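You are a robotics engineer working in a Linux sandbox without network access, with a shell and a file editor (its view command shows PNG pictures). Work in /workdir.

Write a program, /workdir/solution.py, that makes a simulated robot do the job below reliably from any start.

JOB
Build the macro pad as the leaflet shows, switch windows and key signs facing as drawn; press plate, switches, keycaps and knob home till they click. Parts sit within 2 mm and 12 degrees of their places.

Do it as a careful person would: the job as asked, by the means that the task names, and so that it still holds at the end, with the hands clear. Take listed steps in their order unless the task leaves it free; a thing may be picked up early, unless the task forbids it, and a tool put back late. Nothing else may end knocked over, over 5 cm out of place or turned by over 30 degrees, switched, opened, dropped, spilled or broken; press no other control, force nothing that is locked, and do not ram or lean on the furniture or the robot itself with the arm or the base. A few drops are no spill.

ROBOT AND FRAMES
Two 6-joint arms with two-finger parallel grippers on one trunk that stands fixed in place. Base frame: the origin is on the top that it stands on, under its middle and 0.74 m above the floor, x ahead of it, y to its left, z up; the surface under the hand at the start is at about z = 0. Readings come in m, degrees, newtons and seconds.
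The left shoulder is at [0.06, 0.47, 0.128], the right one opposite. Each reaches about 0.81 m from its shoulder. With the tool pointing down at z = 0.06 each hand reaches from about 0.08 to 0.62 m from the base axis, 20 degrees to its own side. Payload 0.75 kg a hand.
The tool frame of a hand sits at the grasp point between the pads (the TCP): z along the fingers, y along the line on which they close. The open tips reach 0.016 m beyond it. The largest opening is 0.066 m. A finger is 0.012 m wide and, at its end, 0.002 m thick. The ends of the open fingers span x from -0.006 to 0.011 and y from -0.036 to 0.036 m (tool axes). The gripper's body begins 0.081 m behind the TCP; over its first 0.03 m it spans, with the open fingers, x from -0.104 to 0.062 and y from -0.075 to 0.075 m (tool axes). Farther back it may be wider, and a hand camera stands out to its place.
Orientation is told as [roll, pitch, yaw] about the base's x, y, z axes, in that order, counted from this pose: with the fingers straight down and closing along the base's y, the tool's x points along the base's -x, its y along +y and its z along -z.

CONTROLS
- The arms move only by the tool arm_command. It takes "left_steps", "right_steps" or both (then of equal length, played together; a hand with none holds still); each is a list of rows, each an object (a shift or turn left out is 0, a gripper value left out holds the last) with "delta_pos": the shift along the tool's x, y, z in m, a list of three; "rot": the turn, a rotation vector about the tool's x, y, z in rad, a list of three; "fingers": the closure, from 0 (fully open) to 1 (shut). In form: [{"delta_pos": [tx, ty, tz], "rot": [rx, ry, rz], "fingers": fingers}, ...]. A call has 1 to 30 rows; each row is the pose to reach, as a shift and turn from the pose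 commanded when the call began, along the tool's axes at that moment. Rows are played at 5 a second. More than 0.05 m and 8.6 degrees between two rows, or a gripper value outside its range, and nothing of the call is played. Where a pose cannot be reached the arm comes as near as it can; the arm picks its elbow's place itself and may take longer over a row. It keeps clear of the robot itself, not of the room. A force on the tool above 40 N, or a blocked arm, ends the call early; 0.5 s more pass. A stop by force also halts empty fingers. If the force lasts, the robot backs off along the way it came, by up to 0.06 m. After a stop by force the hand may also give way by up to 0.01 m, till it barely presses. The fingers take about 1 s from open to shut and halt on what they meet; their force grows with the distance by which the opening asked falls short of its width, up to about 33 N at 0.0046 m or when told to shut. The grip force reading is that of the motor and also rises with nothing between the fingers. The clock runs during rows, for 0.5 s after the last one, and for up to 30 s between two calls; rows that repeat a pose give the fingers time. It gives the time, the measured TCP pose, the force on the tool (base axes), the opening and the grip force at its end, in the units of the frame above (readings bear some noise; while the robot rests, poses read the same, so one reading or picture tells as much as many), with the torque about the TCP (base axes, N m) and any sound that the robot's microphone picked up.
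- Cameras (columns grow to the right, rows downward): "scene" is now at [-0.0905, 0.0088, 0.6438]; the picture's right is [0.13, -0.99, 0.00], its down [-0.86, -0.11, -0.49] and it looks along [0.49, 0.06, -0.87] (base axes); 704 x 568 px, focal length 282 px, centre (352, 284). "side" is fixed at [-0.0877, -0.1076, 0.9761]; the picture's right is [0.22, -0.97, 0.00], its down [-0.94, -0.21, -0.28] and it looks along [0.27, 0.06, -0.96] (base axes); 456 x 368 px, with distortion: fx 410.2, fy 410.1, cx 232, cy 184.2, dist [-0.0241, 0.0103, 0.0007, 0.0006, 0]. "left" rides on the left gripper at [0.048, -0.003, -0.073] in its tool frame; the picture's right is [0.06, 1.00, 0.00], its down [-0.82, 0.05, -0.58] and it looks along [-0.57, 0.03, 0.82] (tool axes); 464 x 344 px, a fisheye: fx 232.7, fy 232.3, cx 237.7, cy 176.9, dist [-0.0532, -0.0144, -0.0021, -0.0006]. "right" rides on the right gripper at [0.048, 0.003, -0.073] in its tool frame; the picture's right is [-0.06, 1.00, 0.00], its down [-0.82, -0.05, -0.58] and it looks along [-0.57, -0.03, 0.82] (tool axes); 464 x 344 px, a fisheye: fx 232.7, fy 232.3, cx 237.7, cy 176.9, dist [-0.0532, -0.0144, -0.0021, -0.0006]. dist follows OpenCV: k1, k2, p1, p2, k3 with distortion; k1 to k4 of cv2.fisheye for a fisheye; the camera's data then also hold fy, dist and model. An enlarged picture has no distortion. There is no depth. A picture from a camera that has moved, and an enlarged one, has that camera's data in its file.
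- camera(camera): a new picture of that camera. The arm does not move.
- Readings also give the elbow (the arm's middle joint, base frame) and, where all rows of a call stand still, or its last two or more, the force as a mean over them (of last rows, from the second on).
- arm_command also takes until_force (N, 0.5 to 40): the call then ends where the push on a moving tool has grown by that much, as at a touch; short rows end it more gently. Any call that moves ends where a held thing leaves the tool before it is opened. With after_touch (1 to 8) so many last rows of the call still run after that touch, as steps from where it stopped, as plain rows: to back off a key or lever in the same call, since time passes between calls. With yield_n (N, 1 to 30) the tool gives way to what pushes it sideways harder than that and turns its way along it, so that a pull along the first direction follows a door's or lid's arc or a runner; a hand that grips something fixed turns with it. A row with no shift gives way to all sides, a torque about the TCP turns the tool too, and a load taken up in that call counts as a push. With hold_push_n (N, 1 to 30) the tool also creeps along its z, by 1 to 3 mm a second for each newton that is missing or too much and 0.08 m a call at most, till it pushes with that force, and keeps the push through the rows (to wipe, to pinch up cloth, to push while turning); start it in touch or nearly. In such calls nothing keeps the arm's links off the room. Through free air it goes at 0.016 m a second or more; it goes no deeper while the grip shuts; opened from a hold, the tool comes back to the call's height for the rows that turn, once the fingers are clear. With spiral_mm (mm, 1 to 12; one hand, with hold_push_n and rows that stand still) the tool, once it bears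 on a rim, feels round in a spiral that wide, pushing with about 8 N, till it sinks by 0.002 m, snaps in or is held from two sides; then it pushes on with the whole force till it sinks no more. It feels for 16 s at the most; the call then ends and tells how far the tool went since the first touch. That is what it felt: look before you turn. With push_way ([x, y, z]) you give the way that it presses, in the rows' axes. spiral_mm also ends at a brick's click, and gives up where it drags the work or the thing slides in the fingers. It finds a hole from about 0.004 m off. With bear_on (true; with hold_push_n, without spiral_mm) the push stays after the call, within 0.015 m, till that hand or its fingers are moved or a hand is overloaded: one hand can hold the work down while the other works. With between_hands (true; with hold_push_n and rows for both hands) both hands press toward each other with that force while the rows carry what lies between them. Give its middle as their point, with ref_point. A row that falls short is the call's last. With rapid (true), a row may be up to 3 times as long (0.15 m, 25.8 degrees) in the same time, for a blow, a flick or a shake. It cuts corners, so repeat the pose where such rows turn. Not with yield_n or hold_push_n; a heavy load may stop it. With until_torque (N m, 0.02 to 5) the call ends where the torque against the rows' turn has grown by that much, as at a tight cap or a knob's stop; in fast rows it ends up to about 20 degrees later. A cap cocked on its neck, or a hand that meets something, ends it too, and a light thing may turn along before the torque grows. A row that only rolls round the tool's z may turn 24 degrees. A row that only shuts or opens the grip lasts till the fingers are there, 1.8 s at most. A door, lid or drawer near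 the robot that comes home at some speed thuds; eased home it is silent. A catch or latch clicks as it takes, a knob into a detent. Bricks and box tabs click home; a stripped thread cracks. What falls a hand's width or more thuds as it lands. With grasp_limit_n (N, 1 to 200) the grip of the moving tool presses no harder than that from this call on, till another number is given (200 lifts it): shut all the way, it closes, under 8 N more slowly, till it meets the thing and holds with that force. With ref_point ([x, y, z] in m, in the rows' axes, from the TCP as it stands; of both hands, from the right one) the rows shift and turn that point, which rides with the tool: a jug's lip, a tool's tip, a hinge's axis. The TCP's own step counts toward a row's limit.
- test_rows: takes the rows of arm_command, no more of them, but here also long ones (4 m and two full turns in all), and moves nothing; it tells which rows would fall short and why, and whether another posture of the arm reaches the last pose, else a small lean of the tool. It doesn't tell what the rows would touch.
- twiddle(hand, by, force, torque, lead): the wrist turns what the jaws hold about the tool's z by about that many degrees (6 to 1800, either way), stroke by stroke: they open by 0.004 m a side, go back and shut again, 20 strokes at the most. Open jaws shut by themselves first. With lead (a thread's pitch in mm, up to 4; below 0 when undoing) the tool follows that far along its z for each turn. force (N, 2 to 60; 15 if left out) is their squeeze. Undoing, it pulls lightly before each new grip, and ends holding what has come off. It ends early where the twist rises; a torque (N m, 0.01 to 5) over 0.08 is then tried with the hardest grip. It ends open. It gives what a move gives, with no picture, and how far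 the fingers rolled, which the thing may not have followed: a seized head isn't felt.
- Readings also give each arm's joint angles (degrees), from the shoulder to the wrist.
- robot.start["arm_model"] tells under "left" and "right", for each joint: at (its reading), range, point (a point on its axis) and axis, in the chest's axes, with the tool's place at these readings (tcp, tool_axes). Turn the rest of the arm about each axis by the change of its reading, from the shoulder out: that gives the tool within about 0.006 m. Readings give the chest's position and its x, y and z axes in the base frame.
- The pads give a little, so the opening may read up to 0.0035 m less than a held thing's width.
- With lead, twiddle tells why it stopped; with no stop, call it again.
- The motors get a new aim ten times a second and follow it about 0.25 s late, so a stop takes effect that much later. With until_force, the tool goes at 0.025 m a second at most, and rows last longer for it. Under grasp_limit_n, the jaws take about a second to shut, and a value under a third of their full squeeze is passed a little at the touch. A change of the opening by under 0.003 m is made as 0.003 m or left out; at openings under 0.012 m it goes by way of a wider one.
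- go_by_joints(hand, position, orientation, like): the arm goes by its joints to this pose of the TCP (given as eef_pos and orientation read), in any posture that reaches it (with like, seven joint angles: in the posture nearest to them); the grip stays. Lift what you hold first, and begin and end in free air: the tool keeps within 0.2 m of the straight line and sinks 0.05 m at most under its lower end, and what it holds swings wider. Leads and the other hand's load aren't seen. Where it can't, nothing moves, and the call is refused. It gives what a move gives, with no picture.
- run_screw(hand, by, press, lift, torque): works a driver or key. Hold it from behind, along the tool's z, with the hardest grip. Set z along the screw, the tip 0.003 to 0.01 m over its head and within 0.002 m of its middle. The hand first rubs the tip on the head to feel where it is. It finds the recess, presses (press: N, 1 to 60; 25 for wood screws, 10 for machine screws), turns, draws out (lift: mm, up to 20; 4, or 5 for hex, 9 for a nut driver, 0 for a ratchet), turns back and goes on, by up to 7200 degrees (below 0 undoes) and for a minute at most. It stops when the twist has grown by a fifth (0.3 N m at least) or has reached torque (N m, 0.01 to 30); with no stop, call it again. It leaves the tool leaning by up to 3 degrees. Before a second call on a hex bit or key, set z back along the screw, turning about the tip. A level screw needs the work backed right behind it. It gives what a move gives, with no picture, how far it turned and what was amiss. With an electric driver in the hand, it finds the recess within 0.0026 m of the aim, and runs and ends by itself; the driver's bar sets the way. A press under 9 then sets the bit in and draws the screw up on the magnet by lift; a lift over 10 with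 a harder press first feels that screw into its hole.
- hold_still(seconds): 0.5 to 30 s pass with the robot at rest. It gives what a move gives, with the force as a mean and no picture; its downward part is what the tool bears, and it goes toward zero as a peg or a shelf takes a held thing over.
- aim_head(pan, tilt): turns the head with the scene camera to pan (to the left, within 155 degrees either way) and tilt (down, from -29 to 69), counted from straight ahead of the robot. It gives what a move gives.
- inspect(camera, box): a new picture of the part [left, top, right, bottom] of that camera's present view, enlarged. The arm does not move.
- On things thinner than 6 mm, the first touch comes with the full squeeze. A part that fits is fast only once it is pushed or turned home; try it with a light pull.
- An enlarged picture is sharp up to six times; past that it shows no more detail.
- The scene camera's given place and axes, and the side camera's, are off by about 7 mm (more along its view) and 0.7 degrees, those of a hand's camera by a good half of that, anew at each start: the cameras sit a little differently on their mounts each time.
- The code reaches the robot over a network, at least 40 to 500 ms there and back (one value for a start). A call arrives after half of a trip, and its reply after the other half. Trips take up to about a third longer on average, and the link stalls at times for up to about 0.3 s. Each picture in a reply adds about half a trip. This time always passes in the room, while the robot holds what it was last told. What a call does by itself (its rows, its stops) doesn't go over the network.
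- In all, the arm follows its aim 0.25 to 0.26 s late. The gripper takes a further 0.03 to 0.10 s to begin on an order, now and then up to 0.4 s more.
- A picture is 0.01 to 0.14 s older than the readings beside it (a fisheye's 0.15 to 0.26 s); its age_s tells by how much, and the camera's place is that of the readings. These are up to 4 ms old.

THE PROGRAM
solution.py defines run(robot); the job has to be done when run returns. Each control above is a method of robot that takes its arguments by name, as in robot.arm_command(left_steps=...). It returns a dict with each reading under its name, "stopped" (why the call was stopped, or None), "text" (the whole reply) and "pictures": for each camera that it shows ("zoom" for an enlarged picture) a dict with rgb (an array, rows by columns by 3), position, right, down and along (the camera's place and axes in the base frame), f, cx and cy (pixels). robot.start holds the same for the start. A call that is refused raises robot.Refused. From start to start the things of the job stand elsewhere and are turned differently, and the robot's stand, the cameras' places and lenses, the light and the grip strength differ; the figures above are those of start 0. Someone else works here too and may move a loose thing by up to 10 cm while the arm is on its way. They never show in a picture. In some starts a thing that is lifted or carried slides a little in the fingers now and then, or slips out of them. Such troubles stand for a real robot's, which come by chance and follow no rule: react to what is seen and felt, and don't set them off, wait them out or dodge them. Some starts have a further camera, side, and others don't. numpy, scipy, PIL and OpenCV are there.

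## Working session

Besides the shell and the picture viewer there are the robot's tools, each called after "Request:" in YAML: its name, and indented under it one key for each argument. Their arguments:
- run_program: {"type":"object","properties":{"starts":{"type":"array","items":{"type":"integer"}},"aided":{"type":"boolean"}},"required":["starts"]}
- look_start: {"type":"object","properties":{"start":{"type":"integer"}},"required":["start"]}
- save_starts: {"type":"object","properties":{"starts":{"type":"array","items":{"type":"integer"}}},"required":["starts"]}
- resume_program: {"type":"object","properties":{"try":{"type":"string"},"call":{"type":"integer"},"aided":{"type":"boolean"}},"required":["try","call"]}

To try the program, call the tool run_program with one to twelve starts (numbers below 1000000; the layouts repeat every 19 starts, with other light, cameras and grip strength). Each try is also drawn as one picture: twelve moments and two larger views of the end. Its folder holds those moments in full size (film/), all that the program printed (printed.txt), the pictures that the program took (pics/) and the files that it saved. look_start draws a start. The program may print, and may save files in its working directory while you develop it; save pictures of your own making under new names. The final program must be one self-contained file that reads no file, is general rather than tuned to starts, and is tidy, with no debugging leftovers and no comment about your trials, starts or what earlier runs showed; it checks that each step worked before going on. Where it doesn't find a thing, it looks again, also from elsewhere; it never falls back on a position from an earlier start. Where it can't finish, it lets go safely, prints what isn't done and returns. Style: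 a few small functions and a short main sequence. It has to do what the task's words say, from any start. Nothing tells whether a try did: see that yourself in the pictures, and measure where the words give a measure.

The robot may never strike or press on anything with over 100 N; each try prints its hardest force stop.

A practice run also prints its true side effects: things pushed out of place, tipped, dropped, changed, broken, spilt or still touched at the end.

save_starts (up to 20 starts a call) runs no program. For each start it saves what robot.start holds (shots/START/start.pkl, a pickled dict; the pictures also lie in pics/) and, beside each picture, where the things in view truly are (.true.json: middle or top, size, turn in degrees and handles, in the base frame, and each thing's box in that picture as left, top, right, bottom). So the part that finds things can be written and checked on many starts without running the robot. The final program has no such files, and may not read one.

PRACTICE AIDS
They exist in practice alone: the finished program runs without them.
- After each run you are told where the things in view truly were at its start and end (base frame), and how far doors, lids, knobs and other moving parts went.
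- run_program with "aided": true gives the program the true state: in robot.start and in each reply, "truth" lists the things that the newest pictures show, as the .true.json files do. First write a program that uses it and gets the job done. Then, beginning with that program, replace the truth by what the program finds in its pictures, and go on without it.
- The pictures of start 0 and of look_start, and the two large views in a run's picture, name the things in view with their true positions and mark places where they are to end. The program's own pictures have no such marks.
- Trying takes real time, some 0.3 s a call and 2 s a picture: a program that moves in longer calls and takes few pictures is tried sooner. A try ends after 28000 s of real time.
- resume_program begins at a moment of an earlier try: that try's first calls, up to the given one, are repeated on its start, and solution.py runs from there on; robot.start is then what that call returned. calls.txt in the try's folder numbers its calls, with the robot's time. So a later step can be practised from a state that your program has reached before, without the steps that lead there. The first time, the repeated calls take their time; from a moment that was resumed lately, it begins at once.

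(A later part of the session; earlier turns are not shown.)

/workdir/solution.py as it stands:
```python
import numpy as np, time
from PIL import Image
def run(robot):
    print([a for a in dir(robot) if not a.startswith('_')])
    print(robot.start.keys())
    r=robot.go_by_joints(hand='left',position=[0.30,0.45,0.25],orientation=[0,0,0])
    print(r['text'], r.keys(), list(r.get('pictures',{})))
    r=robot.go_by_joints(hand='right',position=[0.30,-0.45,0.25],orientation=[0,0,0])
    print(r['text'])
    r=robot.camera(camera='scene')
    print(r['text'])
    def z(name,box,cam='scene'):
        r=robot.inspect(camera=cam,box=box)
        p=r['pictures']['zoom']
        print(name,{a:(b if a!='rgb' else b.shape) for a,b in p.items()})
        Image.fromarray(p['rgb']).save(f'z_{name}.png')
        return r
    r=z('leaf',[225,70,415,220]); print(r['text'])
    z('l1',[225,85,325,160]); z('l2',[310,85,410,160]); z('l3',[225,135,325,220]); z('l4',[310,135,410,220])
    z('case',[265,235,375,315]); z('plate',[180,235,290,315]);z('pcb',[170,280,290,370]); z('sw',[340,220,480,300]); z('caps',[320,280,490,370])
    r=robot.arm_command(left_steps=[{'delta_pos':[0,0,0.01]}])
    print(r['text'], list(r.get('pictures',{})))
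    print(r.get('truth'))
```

```bash
cd /workdir; ls -R runs/003_start1; cat runs/003_start1/printed.txt | cut -c1-600 | head -120; cat runs/003_start1/calls.txt
```

```text
runs/003_start1:
calls.txt
film
film.png
pics
printed.txt
solution.py
z_caps.png
z_case.png
z_l1.png
z_l2.png
z_l3.png
z_l4.png
z_leaf.png
z_pcb.png
z_plate.png
z_sw.png

runs/003_start1/film:
00_0s.png
01_0s.png
02_4s.png
03_4s.png
04_4s.png
05_4s.png
06_9s.png
07_9s.png
08_9s.png
09_9s.png
10_10s.png
11_10s.png

runs/003_start1/pics:
000_left.json
000_left.png
000_right.json
000_right.png
000_scene.json
000_scene.png
000_side.json
000_side.png
003_scene.json
003_scene.png
004_zoom.json
004_zoom.png
005_zoom.json
005_zoom.png
006_zoom.json
006_zoom.png
007_zoom.json
007_zoom.png
008_zoom.json
008_zoom.png
009_zoom.json
009_zoom.png
010_zoom.json
010_zoom.png
011_zoom.json
011_zoom.png
012_zoom.json
012_zoom.png
013_zoom.json
013_zoom.png
['Refused', 'start']
dict_keys(['stopped', 'text', 'time_s', 'left_eef_pos', 'left_orientation', 'left_ft_force', 'left_torque', 'left_gripper_width', 'left_gripper_force', 'left_joint angles', 'left_elbow', 'right_eef_pos', 'right_orientation', 'right_ft_force', 'right_torque', 'right_gripper_width', 'right_gripper_force', 'right_joint angles', 'right_elbow', 'chest position', 'chest axes', 'head pan, tilt', 'truth', 'pictures', 'arm_model'])
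time_s: 1.8
left_eef_pos: [0.3013, 0.4493, 0.2461]
left_orientation: [0.1, 1.0, 0.0]
left_ft_force: [3.4, 0.1, 2.0]
left_torque: [-0.01, 0.14, 0.03]
left_gripper_width: 0.0661
left_gripper_force: 0.1
left_joint angles: [4.9, -21.3, 0.0, 108.1, 0.0, 94.3, 4.9]
left_elbow: [0.0061, 0.475, 0.4289]
right_eef_pos: [0.313, -0.1613, 0.2872]
right_orientation: [-0.5, 0.7, 0.3]
right_ft_force: [-0.2, -0.1, -0.5]
right_torque: [0.0, -0.01, -0.01]
right_gripper_width: 0.0661
right_gripper_force: 0.0
right_joint angles: [50.6, 10.1, 0.0, 65.7, 0.2, 105.1, 50.3]
right_elbow: [0.1311, -0.3839, 0.4129]
chest position: [-0.0, 0.0, 0.1281]
chest axes: [[1.0, 0.0001, 0.0], [-0.0001, 1.0, 0.0], [0.0, 0.0, 1.0]]
head pan, tilt: [-2.8, 60.9] dict_keys(['stopped', 'text', 'time_s', 'left_eef_pos', 'left_orientation', 'left_ft_force', 'left_torque', 'left_gripper_width', 'left_gripper_force', 'left_joint angles', 'left_elbow', 'right_eef_pos', 'right_orientation', 'right_ft_force', 'right_torque', 'right_gripper_width', 'right_gripper_force', 'right_joint angles', 'right_elbow', 'chest position', 'chest axes', 'head pan, tilt', 'truth', 'pictures']) []
time_s: 3.5
left_eef_pos: [0.301, 0.4495, 0.246]
left_orientation: [0.1, 1.0, -0.1]
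left_ft_force: [3.3, -0.6, 1.5]
left_torque: [-0.05, 0.02, 0.0]
left_gripper_width: 0.0661
left_gripper_force: 0.2
left_joint angles: [4.9, -21.4, 0.0, 108.2, 0.0, 94.2, 4.8]
left_elbow: [0.0061, 0.475, 0.4289]
right_eef_pos: [0.301, -0.4492, 0.247]
right_orientation: [0.0, 0.7, 0.0]
right_ft_force: [2.9, 0.5, 3.0]
right_torque: [-0.04, 0.11, 0.0]
right_gripper_width: 0.0661
right_gripper_force: 0.1
right_joint angles: [4.9, -21.6, 0.0, 108.2, 0.1, 94.2, 4.9]
right_elbow: [0.0051, -0.4751, 0.429]
chest position: [-0.0, 0.0, 0.1281]
chest axes: [[1.0, -0.0001, 0.0], [0.0001, 1.0, 0.0], [0.0, 0.0, 1.0]]
head pan, tilt: [-2.8, 60.9]
taken
leaf {'position': array([-0.0904, -0.0034,  0.6434]), 'right': array([-0.048 , -0.9988,  0.    ]), 'down': array([-0.8724,  0.0419, -0.487 ]), 'along': array([ 0.4865, -0.0234, -0.8734]), 'f': 1179.3, 'cx': 470.6, 'cy': 799.0, 'age_s': 0.049, 'rgb': (568, 704, 3)}
3.70 times; it has an f, cx and cy of its own
l1 {'position': array([-0.0904, -0.0034,  0.6434]), 'right': array([-0.048 , -0.9988,  0.    ]), 'down': array([-0.8724,  0.0419, -0.487 ]), 'along': array([ 0.4865, -0.0234, -0.8734]), 'f': 2240.7, 'cx': 894.1, 'cy': 1421.0, 'age_s': 0.032, 'rgb': (568, 704, 3)}
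l2 {'position': array([-0.0904, -0.0034,  0.6434]), 'right': array([-0.048 , -0.9988,  0.    ]), 'down': array([-0.8724,  0.0419, -0.487 ]), 'along': array([ 0.4865, -0.0234, -0.8734]), 'f': 2240.7, 'cx': 295.7, 'cy': 1421.0, 'age_s': 0.039, 'rgb': (568, 704, 3)}
l3 {'position': array([-0.0904, -0.0034,  0.6434]), 'right': array([-0.048 , -0.9988,  0.    ]), 'down': array([-0.8724,  0.0419, -0.487 ]), 'along': array([ 0.4865, -0.0234, -0.8734]), 'f': 2126.8, 'cx': 866.5, 'cy': 995.7, 'age_s': 0.022, 'rgb': (568, 704, 3)}
l4 {'position': array([-0.0904, -0.0034,  0.6434]), 'right': array([-0.048 , -0.9988,  0.    ]), 'down': array([-0.8724,  0.0419, -0.487 ]), 'along': array([ 0.4865, -0.0234, -0.8734]), 'f': 2126.8, 'cx': 298.5, 'cy': 995.7, 'age_s': 0.038, 'rgb': (568, 704, 3)}
case {'position': array([-0.0904, -0.0034,  0.6434]), 'right': array([-0.048 , -0.9988,  0.    ]), 'down': array([-0.8724,  0.0419, -0.487 ]), 'along': array([ 0.4865, -0.0234, -0.8734]), 'f': 2037.0, 'cx': 556.8, 'cy': 341.6, 'age_s': 0.045, 'rgb': (568, 704, 3)}
plate {'position': array([-0.0904, -0.0034,  0.6434]), 'right': array([-0.048 , -0.9988,  0.    ]), 'down': array([-0.8724,  0.0419, -0.487 ]), 'along': array([ 0.4865, -0.0234, -0.8734]), 'f': 2037.0, 'cx': 1100.8, 'cy': 341.6, 'age_s': 0.025, 'rgb': (568, 704, 3)}
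pcb {'position': array([-0.0904, -0.0034,  0.6434]), 'right': array([-0.048 , -0.9988,  0.    ]), 'down': array([-0.8724,  0.0419, -0.487 ]), 'along': array([ 0.4865, -0.0234, -0.8734]), 'f': 1867.2, 'cx': 1067.7, 'cy': 43.5, 'age_s': 0.041, 'rgb': (568, 704, 3)}
sw {'position': array([-0.0904, -0.0034,  0.6434]), 'right': array([-0.048 , -0.9988,  0.    ]), 'down': array([-0.8724,  0.0419, -0.487 ]), 'along': array([ 0.4865, -0.0234, -0.8734]), 'f': 1600.5, 'cx': 60.3, 'cy': 404.7, 'age_s': 0.038, 'rgb': (568, 704, 3)}
caps {'position': array([-0.0904, -0.0034,  0.6434]), 'right': array([-0.048 , -0.9988,  0.    ]), 'down': array([-0.8724,  0.0419, -0.487 ]), 'along': array([ 0.4865, -0.0234, -0.8734]), 'f': 1318.0, 'cx': 132.5, 'cy': 114.2, 'age_s': 0.031, 'rgb': (568, 704, 3)}
time_s: 10.3
left_eef_pos: [0.3005, 0.4495, 0.2373]
left_orientation: [0.1, 1.0, -0.1]
left_ft_force: [3.9, -0.8, 2.6]
left_torque: [-0.02, 0.15, -0.01]
left_gripper_width: 0.0661
left_gripper_force: 0.1
left_joint angles: [4.9, -21.6, 0.0, 110.0, 0.0, 92.7, 4.8]
left_elbow: [0.0051, 0.475, 0.429]
right_eef_pos: [0.3002, -0.4493, 0.2461]
right_orientation: [0.0, 0.8, 0.0]
right_ft_force: [2.7, 1.2, 1.3]
right_torque: [-0.04, 0.08, 0.01]
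right_gripper_width: 0.0661
right_gripper_force: 0.1
right_joint angles: [4.9, -21.7, 0.0, 108.4, 0.1, 94.1, 4.9]
right_elbow: [0.0051, -0.4751, 0.429]
left joints allow a turn about the tool's z of: [180.0, -170.0]
chest position: [-0.0, 0.0, 0.1281]
chest axes: [[1.0, 0.0, 0.0], [0.0, 1.0, 0.0], [0.0, 0.0, 1.0]]
head pan, tilt: [-2.8, 60.9] []
[{'name': 'green circuit board', 'centre': [0.178, 0.251, 0.02], 'size': [0.148, 0.042, 0.022], 'yaw': -161.0, 'tilt': 7, 'foot_top_z': [0.0, 0.04]}, {'name': 'brass switch plate', 'centre': [0.35, 0.245, 0.018], 'size': [0.156, 0.05, 0.002], 'yaw': -90.0, 'tilt': 0, 'foot_top_z': [0.017, 0.019]}, {'name': 'red pad switch', 'centre': [0.361, 0.052, 0.019], 'size': [0.016, 0.016, 0.018], 'yaw': -53.0, 'tilt': 0, 'foot_top_z': [0.01, 0.028]}, {'name': 'red pad switch', 'centre': [0.434, 0.133, 0.009], 'size': [0.016, 0.016, 0.018], 'yaw': -47.0, 'tilt': 0, 'foot_top_z': [0.0, 0.018]}, {'name': '
1 1.8 s go_by_joints
2 3.5 s go_by_joints
3 3.7 s camera
4 4.0 s inspect
5 4.6 s inspect
6 5.1 s inspect
7 5.7 s inspect
8 6.2 s inspect
9 6.8 s inspect
10 7.3 s inspect
11 7.9 s inspect
12 8.4 s inspect
13 9.0 s inspect
14 10.3 s arm_command
```

View /workdir/runs/003_start1/film.png

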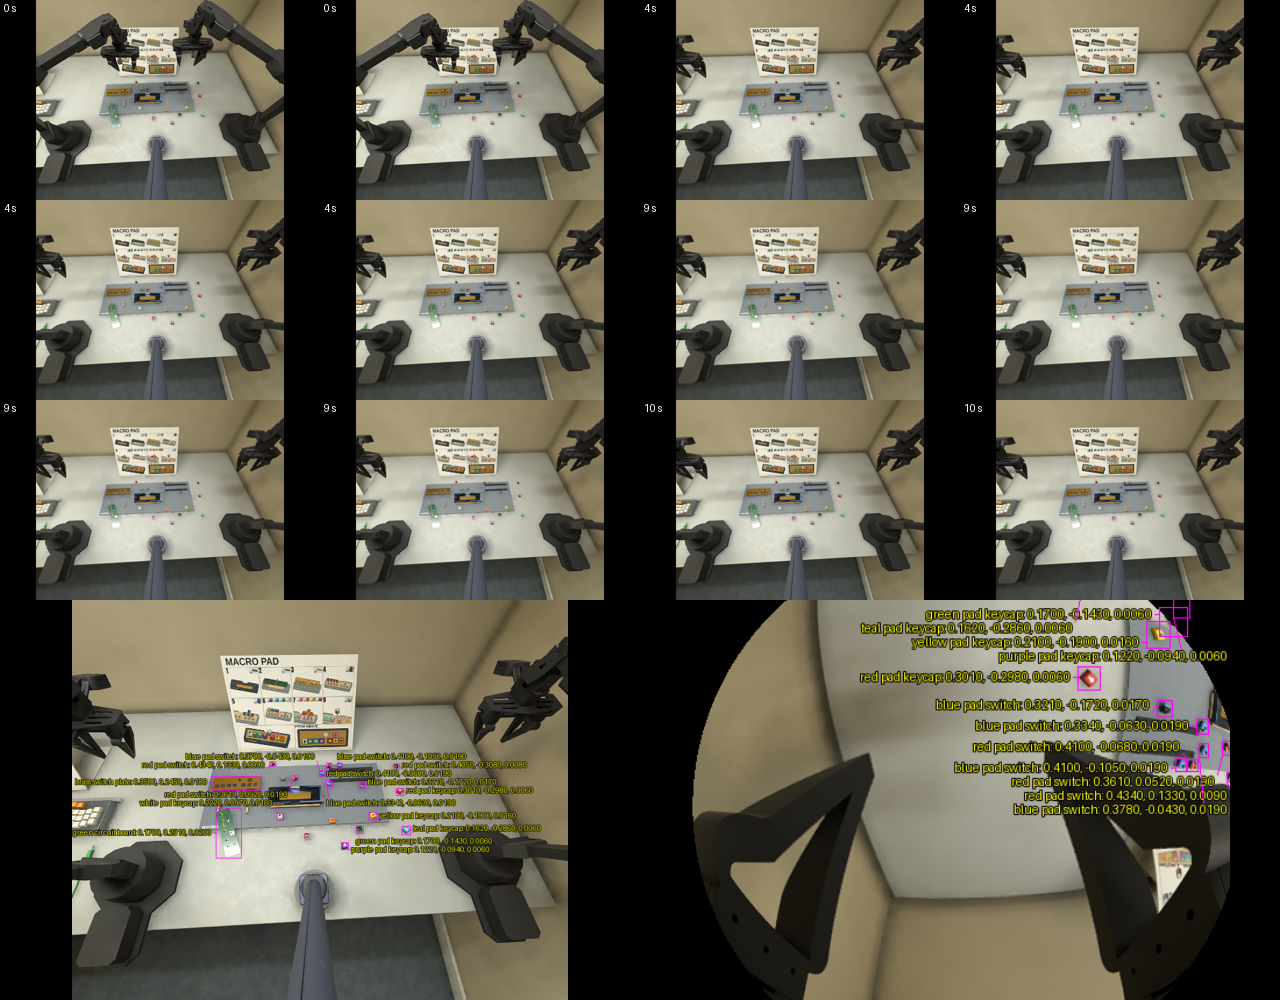

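View /workdir/runs/003_start1/z_leaf.png

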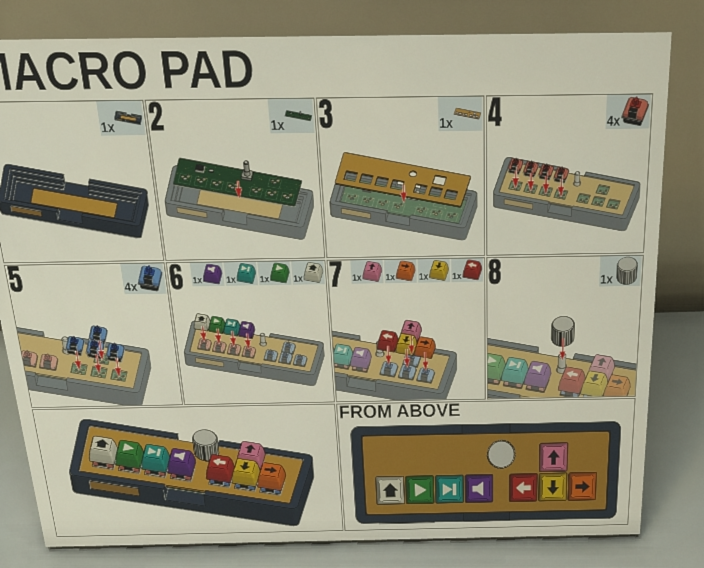

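```bash
cd /workdir/runs/003_start1; python3 -c "
from PIL import Image
def mont(fs,out,n=2):
    ims=[Image.open(f) for f in fs]; w,h=ims[0].size
    M=Image.new('RGB',(w*n,h*((len(ims)+n-1)//n)))
    for i,im in enumerate(ims): M.paste(im,(i%n*w,i//n*h))
    M.save(out)
mont(['z_l1.png','z_l2.png','z_l3.png','z_l4.png'],'/tmp/a.png')
mont(['z_case.png','z_plate.png','z_pcb.png','z_sw.png'],'/tmp/b.png')
"
```

```text
(no output)
```

View /tmp/a.png

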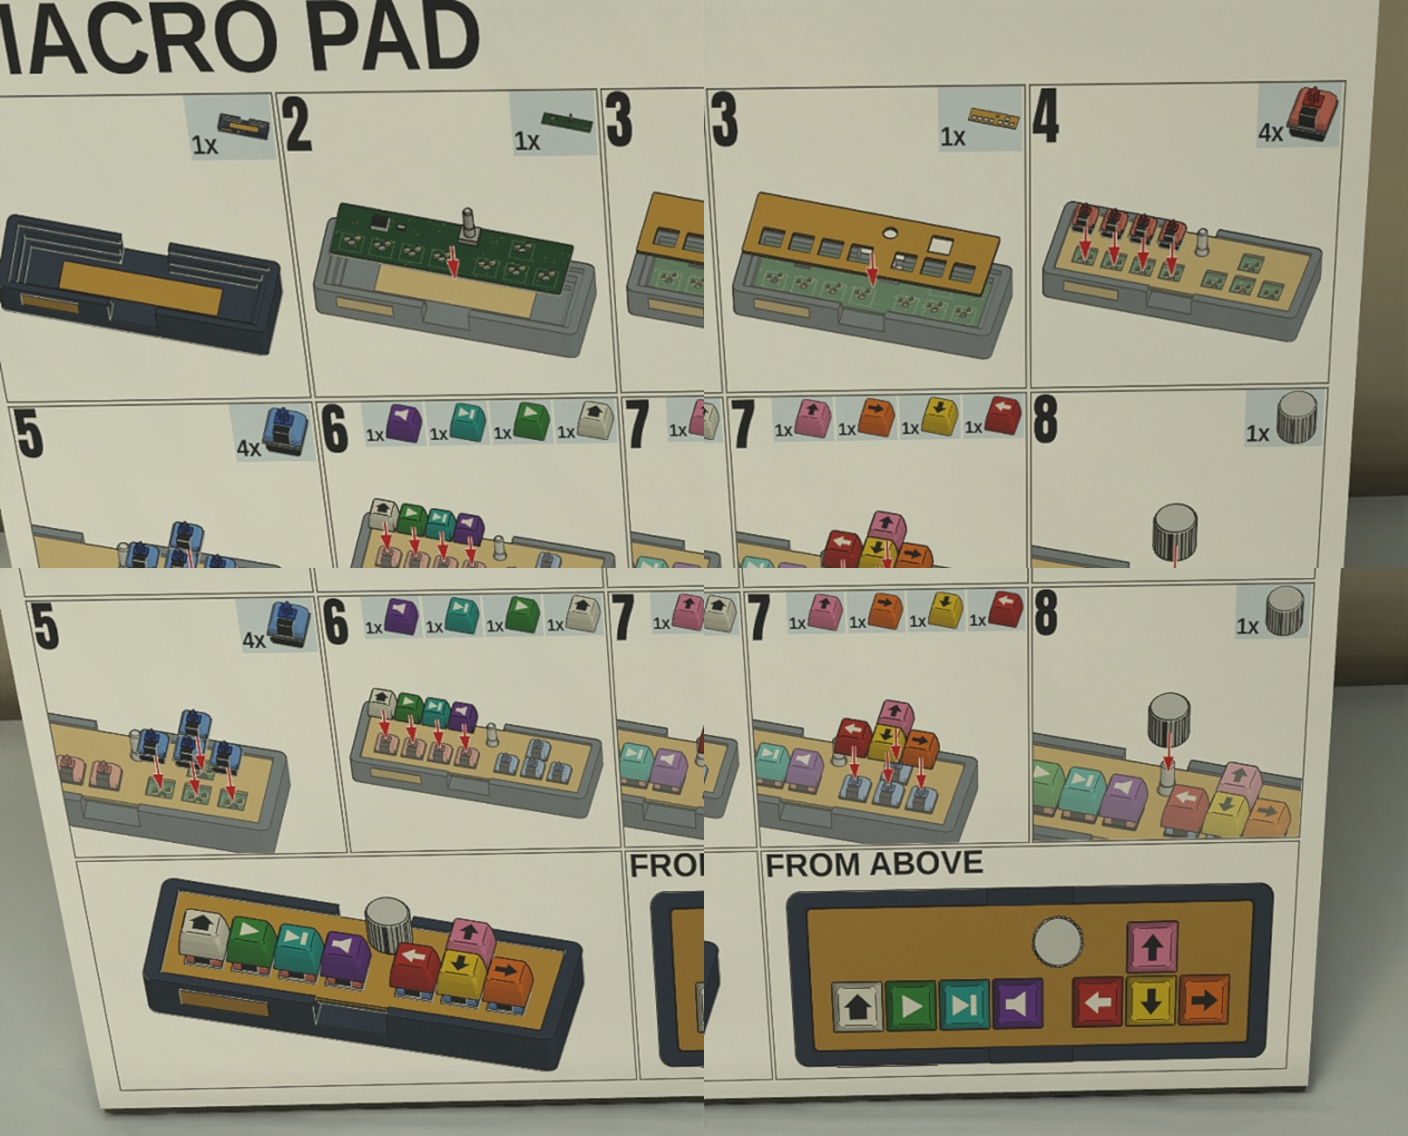

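View /tmp/b.png

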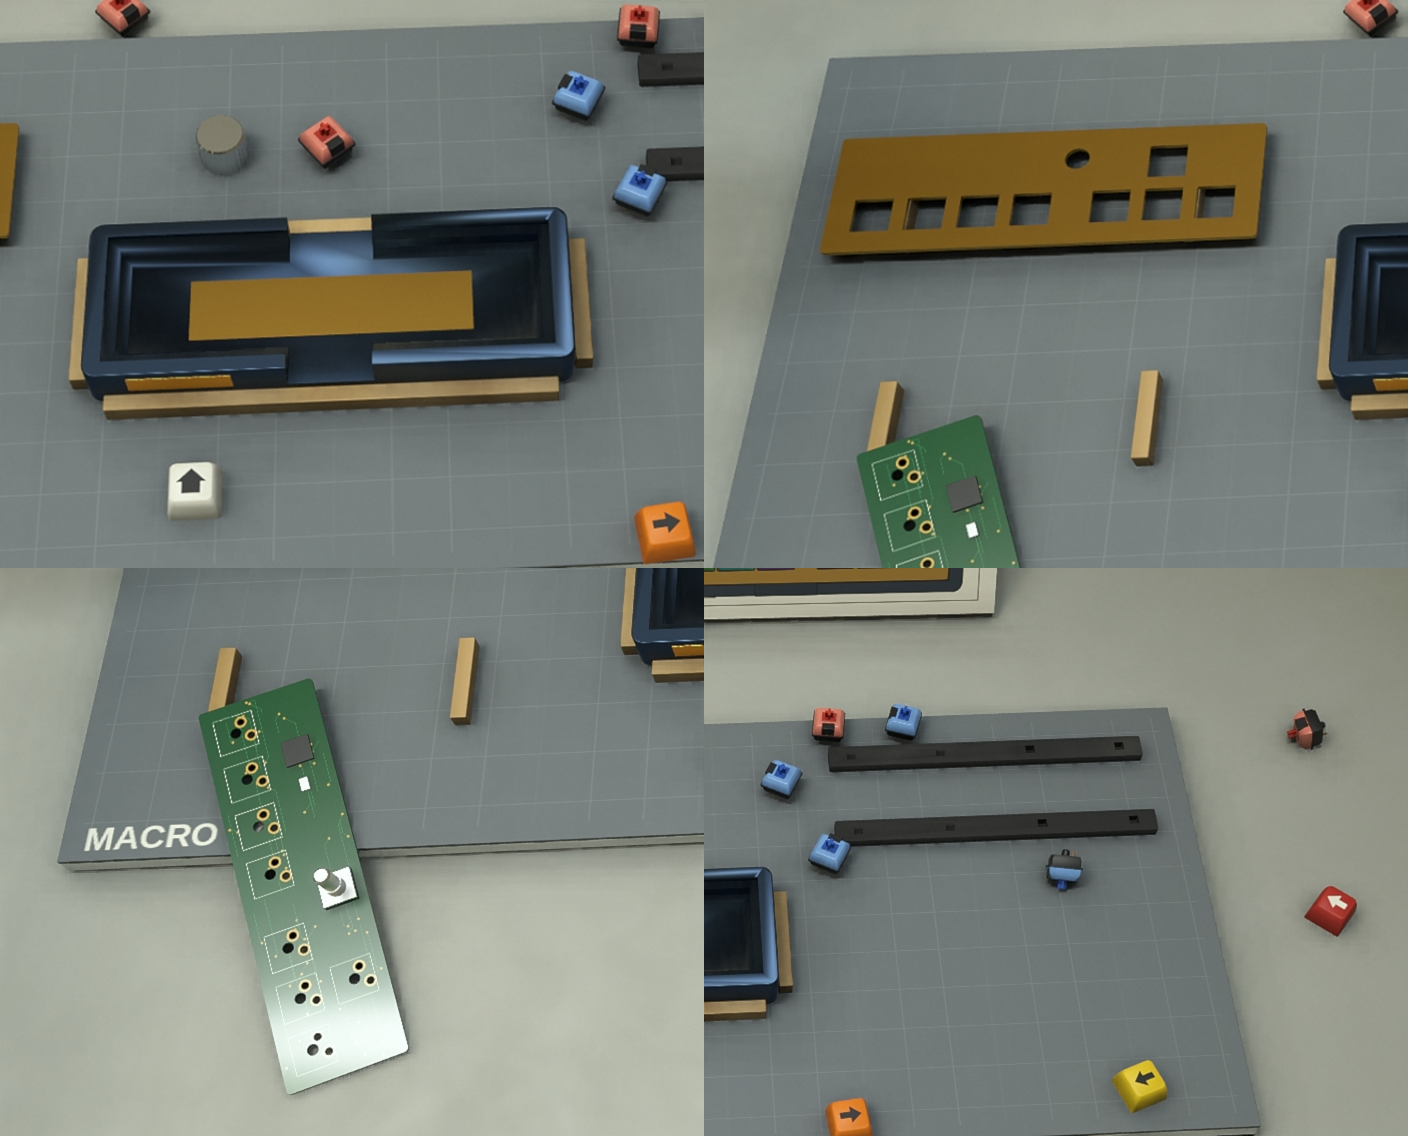

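```bash
cd /workdir; mkdir -p tools; cat > /tmp/t.py <<'E'
import pickle, numpy as np, cv2
from PIL import Image
ims=[]
for s in range(19):
    st=pickle.load(open(f'shots/{s}/start.pkl','rb'))
    p=st['pictures']['scene']
    xs=np.linspace(0.52,-0.06,270); ys=np.linspace(0.5,-0.45,440)
    X,Y=np.meshgrid(xs,ys,indexing='ij')
    P=np.stack([X,Y,0*X+0.01],-1)-p['position']
    z=P@p['along']; u=p['f']*(P@p['right'])/z+p['cx']; v=p['f']*(P@p['down'])/z+p['cy']
    im=cv2.remap(p['rgb'],u.astype('f4'),v.astype('f4'),cv2.INTER_CUBIC)
    cv2.putText(im,str(s),(5,20),0,0.7,(255,0,0),2)
    ims.append(im)
ims.append(ims[0]*0)
M=np.vstack([np.hstack(ims[i*4:i*4+4]) for i in range(5)])
Image.fromarray(M).save('/tmp/a.png')
E
python3 /tmp/t.py; cat > /tmp/t2.py <<'E'
import json,glob,collections
C=collections.Counter()
for s in range(19):
    th={}
    for f in glob.glob(f'shots/{s}/pics/*.true.json'):
        for t in json.load(open(f))['things']:
            th[(t['name'],tuple(t['centre']))]=t
    print(s,[ (t['centre'],t['yaw'],t['tilt']) for t in th.values() if 'board' in t['name'] or 'plate' in t['name']], [t['name'] for t in th.values() if not any(k in t['name'] for k in ('board','plate','red','blue','white','green','teal','purple','yellow'))])
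    for t in th.values():
        if 'pad' in t['name']: C[(t['name'].split()[-1],t['tilt'],t['centre'][2])]+=1
for k in sorted(C): print(k,C[k])
E
python3 /tmp/t2.py
```

```text
0 [([0.156, 0.258, 0.023], 112.0, 8), ([0.3, 0.195, 0.018], -90.0, 0)] []
1 [([0.178, 0.251, 0.02], -161.0, 7), ([0.35, 0.245, 0.018], -90.0, 0)] []
2 [([0.178, 0.259, 0.021], -19.0, 0), ([0.3, 0.245, 0.018], -90.0, 0)] []
3 [([0.145, 0.184, 0.021], -174.0, 0), ([0.3, 0.195, 0.018], -90.0, 0)] []
4 [([0.184, 0.246, 0.021], 13.0, 8), ([0.35, 0.295, 0.018], -90.0, 0)] []
5 [([0.159, 0.21, 0.016], -76.0, 9), ([0.35, 0.195, 0.018], -90.0, 0)] []
6 [([0.257, 0.332, 0.028], 22.0, 7), ([0.35, 0.295, 0.018], -90.0, 0)] []
7 [([0.205, 0.258, 0.023], -33.0, 6), ([0.35, 0.245, 0.018], -90.0, 0)] []
8 [([0.243, 0.217, 0.026], 29.0, 14), ([0.35, 0.245, 0.018], -90.0, 0)] []
9 [([0.205, -0.003, 0.021], -93.0, 0), ([0.35, 0.245, 0.018], -90.0, 0)] []
10 [([0.157, 0.252, 0.021], -144.0, 0), ([0.3, 0.195, 0.018], -90.0, 0)] []
11 [([0.218, 0.224, 0.027], 119.0, 5), ([0.3, 0.195, 0.018], -90.0, 0)] []
12 [([0.202, 0.242, 0.021], 116.0, 0), ([0.35, 0.195, 0.018], -90.0, 0)] []
13 [([0.157, 0.268, 0.023], 158.0, 8), ([0.3, 0.195, 0.018], -90.0, 0)] []
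14 [([0.188, 0.169, 0.021], 108.0, 13), ([0.35, 0.245, 0.018], -90.0, 0)] []
15 [([0.265, 0.229, 0.027], 51.0, 5), ([0.35, 0.195, 0.018], -90.0, 0)] []
16 [([0.205, 0.267, 0.023], 35.0, 8), ([0.35, 0.245, 0.018], -90.0, 0)] []
17 [([0.089, 0.223, 0.021], 177.0, 8), ([0.25, 0.245, 0.018], -90.0, 0)] []
18 [([0.226, 0.229, 0.025], -14.0, 7), ([0.35, 0.245, 0.018], -90.0, 0)] []
('keycap', 0, 0.006) 47
('keycap', 0, 0.016) 55
('keycap', 35, 0.01) 1
('keycap', 37, 0.012) 1
('keycap', 38, 0.01) 1
('keycap', 180, 0.006) 9
('switch', 0, 0.009) 17
('switch', 0, 0.019) 79
('switch', 0, 0.021) 4
('switch', 0, 0.024) 1
('switch', 24, 0.019) 1
('switch', 25, 0.019) 1
('switch', 31, 0.008) 8
('switch', 31, 0.018) 1
('switch', 32, 0.018) 2
('switch', 73, 0.008) 2
('switch', 73, 0.018) 6
('switch', 90, 0.008) 1
('switch', 90, 0.018) 2
('switch', 105, 0.008) 7
('switch', 105, 0.018) 4
('switch', 123, 0.007) 12
('switch', 123, 0.017) 4
```

View /tmp/a.png

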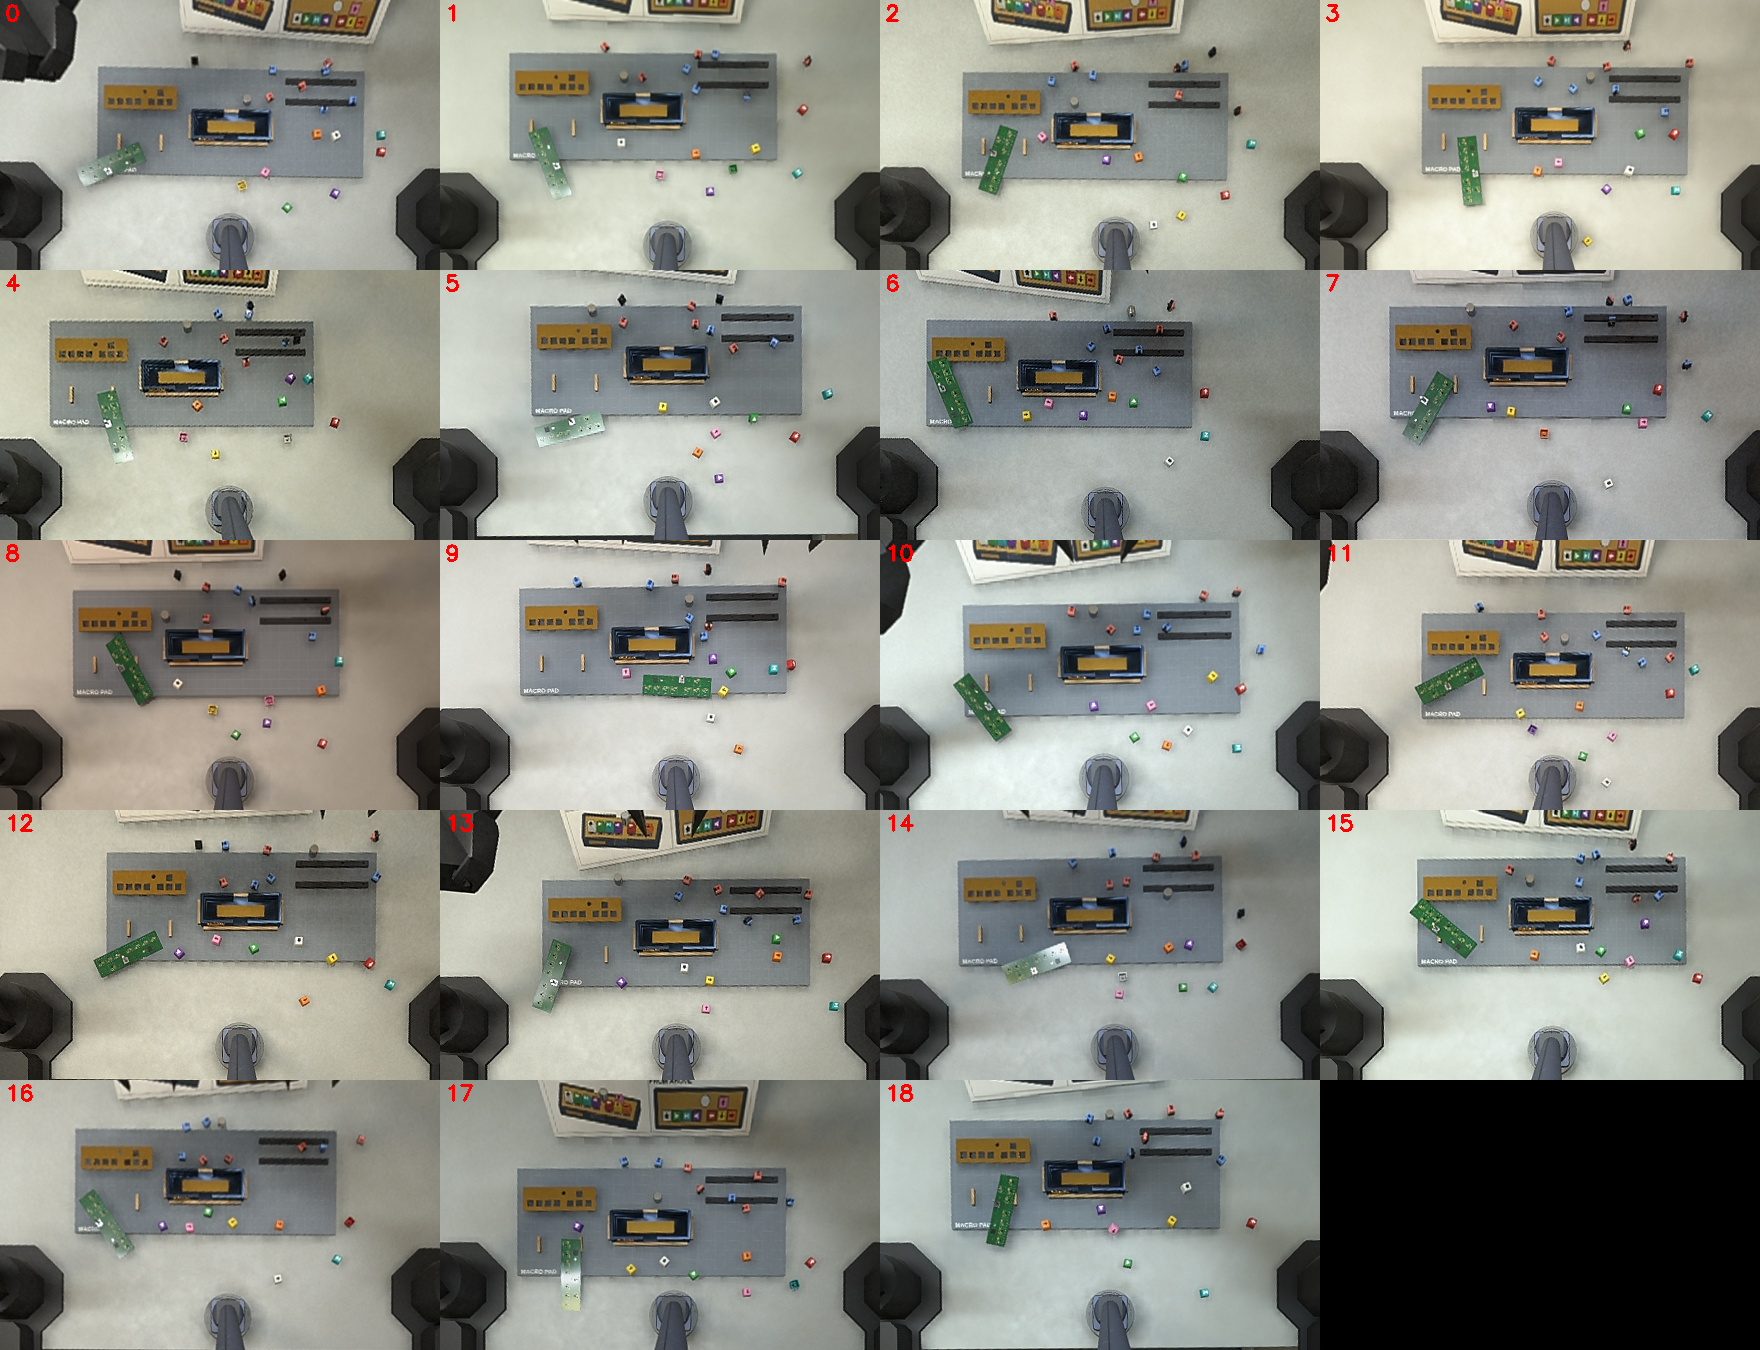

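```bash
cd /workdir; cat > tools/lib0.py <<'E'
import numpy as np, time, pickle, cv2
from scipy.spatial.transform import Rotation as Rot
R0=np.diag([-1.,1,-1])
def rot_of(rpy): return Rot.from_euler('xyz',rpy,degrees=True).as_matrix()@R0
def rpy_of(R): return Rot.from_matrix(R@R0).as_euler('xyz',degrees=True)
class Arm:
    def __init__(s,robot,hand):
        s.robot=robot; s.hand=hand; s.last=robot.start
        s.cp,s.cR=s.p.copy(),s.R.copy()
    p=property(lambda s:np.array(s.last[s.hand+'_eef_pos']))
    R=property(lambda s:rot_of(s.last[s.hand+'_orientation']))
    F=property(lambda s:np.array(s.last[s.hand+'_ft_force']))
    w=property(lambda s:s.last[s.hand+'_gripper_width'])
    def joints(s,p,rpy,**k):
        s.last=s.robot.go_by_joints(hand=s.hand,position=[float(x) for x in p],orientation=[float(x) for x in rpy],**k)
        s.cp=np.array(p,float); s.cR=rot_of(rpy); return s.last
    def go(s,p,R=None,fingers=None,step=0.03,hold=0,**k):
        p=np.array(p,float); R=s.cR if R is None else R
        d=s.cR.T@(p-s.cp); r=Rot.from_matrix(s.cR.T@R).as_rotvec()
        n=int(max(1,np.ceil(np.linalg.norm(d)/step),np.ceil(np.degrees(np.linalg.norm(r))/8)))
        rows=[{'delta_pos':(d*min(1,(i+1)/n)).tolist(),'rot':(r*min(1,(i+1)/n)).tolist()} for i in range(n+hold)]
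        if fingers is not None:
            for q in rows:q['fingers']=fingers
        s.last=s.robot.arm_command(**{s.hand+'_steps':rows},**k)
        s.cp,s.cR=p,R; return s.last
    def grip(s,f,n=1,**k):
        s.last=s.robot.arm_command(**{s.hand+'_steps':[{'fingers':f}]*n},**k); return s.last
LOG=[]
def snap(robot,name,cam,box=None):
    r=robot.camera(camera=cam) if box is None else robot.inspect(camera=cam,box=[float(b) for b in box])
    p=r['pictures'][cam if box is None else 'zoom']
    LOG.append(dict(name=name,cam=cam,pic=p,read={k:v for k,v in r.items() if k not in('pictures',)}))
    return p
def dump():
    pickle.dump(LOG,open('log.pkl','wb'))
def cbox(u,v,zoom,W=464,H=344):
    return [u-W/2/zoom,v-H/2/zoom,u+W/2/zoom,v+H/2/zoom]
E
cat > tools/mont.py <<'E'
import sys,pickle,numpy as np,cv2
from PIL import Image
def mont(ims,out='/tmp/a.png',n=3,names=None,scale=1):
    h=max(i.shape[0] for i in ims); w=max(i.shape[1] for i in ims)
    M=np.zeros((h*((len(ims)+n-1)//n),w*n,3),'u1')
    for i,im in enumerate(ims):
        im=np.ascontiguousarray(im).copy()
        if im.ndim==2: im=np.dstack([im]*3)
        if names: cv2.putText(im,str(names[i]),(3,14),0,0.5,(255,255,0),1)
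        M[i//n*h:i//n*h+im.shape[0],i%n*w:i%n*w+im.shape[1]]=im
    if scale!=1: M=cv2.resize(M,None,fx=scale,fy=scale,interpolation=cv2.INTER_AREA if scale<1 else cv2.INTER_CUBIC)
    Image.fromarray(M).save(out)
if __name__=='__main__':
    L=pickle.load(open(sys.argv[1]+'/log.pkl','rb'))
    sel=eval('np.r_['+sys.argv[2]+']') if len(sys.argv)>2 else range(len(L))
    L=[L[i] for i in sel]
    mont([l['pic']['rgb'] for l in L],names=[f"{i} {l['name']}" for i,l in zip(sel,L)],n=int(sys.argv[3]) if len(sys.argv)>3 else 3,scale=float(sys.argv[4]) if len(sys.argv)>4 else 1)
E
cat > /tmp/e.py <<'E'
def run(robot):
    L=Arm(robot,'left'); R=Arm(robot,'right')
    L.joints([0.30,0.45,0.25],[0,0,0])
    R.joints([0.334,-0.063,0.12],[0,0,0])
    R.go([0.334,-0.063,0.055])
    snap(robot,'full','right')
    snap(robot,'z2','right',cbox(238,177,2))
    snap(robot,'z4','right',cbox(238,130,4))
    R.grip(0.7)
    snap(robot,'full .7','right')
    snap(robot,'z3','right',cbox(238,177,3))
    R.grip(1.0)
    print(R.last['text'])
    snap(robot,'full shut','right')
    snap(robot,'z6','right',cbox(238,177,6))
    snap(robot,'scene','scene',cbox(370,235,6,704,568))
    dump()
E
cat tools/lib0.py /tmp/e.py > solution.py
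```

```text
(no output)
```

Request:
run_program:
  starts: [1]

```text
start 1: the program ran to its end; ended at 9 s after 13 calls; force stops 0; side effects: none; picture: runs/004_start1/film.png
truly, at the start (base frame, m): green circuit board middle [0.178, 0.251, 0.02], turned -161.0 degrees; brass switch plate middle [0.35, 0.245, 0.018], turned -90.0 degrees; red pad switch middle [0.361, 0.052, 0.019], turned -53.0 degrees; red pad switch middle [0.434, 0.133, 0.009], turned -47.0 degrees; red pad switch middle [0.41, -0.068, 0.019], turned -98.0 degrees; red pad switch middle [0.405, -0.308, 0.008], turned 7.0 degrees; blue pad switch middle [0.41, -0.105, 0.019], turned 162.0 degrees; blue pad switch middle [0.334, -0.063, 0.019], turned 62.0 degrees; blue pad switch middle [0.378, -0.043, 0.019], turned 152.0 degrees; blue pad switch middle [0.321, -0.172, 0.017], turned -10.0 degrees; white pad keycap middle [0.222, 0.097, 0.016], turned -90.0 degrees; green pad keycap middle [0.17, -0.143, 0.006], turned -78.0 degrees; teal pad keycap middle [0.162, -0.286, 0.006], turned -145.0 degrees; purple pad keycap middle [0.122, -0.094, 0.006], turned -178.0 degrees; red pad keycap middle [0.301, -0.298, 0.006], turned -131.0 degrees; yellow pad keycap middle [0.21, -0.19, 0.016], turned -159.0 degrees
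truly, at the end (base frame, m): green circuit board middle [0.178, 0.251, 0.02], turned -161.0 degrees; brass switch plate middle [0.35, 0.245, 0.018], turned -90.0 degrees; red pad switch middle [0.361, 0.052, 0.019], turned -53.0 degrees; red pad switch middle [0.434, 0.133, 0.009], turned -47.0 degrees; red pad switch middle [0.41, -0.068, 0.019], turned -98.0 degrees; red pad switch middle [0.405, -0.308, 0.008], turned 7.0 degrees; blue pad switch middle [0.41, -0.105, 0.019], turned 162.0 degrees; blue pad switch middle [0.29, -0.099, 0.018], turned -30.0 degrees; blue pad switch middle [0.378, -0.043, 0.019], turned 152.0 degrees; blue pad switch middle [0.321, -0.172, 0.017], turned -10.0 degrees; white pad keycap middle [0.222, 0.097, 0.016], turned -90.0 degrees; green pad keycap middle [0.17, -0.143, 0.006], turned -78.0 degrees; teal pad keycap middle [0.162, -0.286, 0.006], turned -145.0 degrees; purple pad keycap middle [0.122, -0.094, 0.006], turned -178.0 degrees; red pad keycap middle [0.301, -0.298, 0.006], turned -131.0 degrees; yellow pad keycap middle [0.21, -0.19, 0.016], turned -159.0 degrees
time_s: 8.4
left_eef_pos: [0.3006, 0.4496, 0.2458]
left_orientation: [0.1, 1.0, -0.1]
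left_ft_force: [2.6, -0.6, 0.1]
left_mean force: [2.59, -0.37, 1.2]
left_torque: [0.02, 0.04, -0.01]
left_gripper_width: 0.0661
left_gripper_force: 0.0
left_joint angles: [4.9, -21.5, 0.0, 108.3, 0.0, 94.2, 4.8]
left_elbow: [0.0061, 0.475, 0.4289]
right_eef_pos: [0.3336, -0.0639, 0.051]
right_orientation: [-0.5, 0.4, -0.2]
right_ft_force: [0.0, 0.5, 1.3]
right_mean force: [0.4, 0.35, 0.96]
right_torque: [-0.01, 0.06, -0.03]
right_gripper_width: 0.0
right_gripper_force: 25.7
right_joint angles: [56.0, 32.0, 0.0, 77.6, 0.1, 71.1, 56.1]
right_elbow: [0.1769, -0.297, 0.3511]
right joints allow a turn about the tool's z of: [120.0, -230.0]
chest position: [-0.0, 0.0, 0.1281]
chest axes: [[1.0, 0.0, 0.0], [0.0, 1.0, 0.0], [0.0, 0.0, 1.0]]
head pan, tilt: [-2.8, 60.9]
```

```bash
cd /workdir; python3 tools/mont.py runs/004_start1 0:8 3
```

```text
(no output)
```

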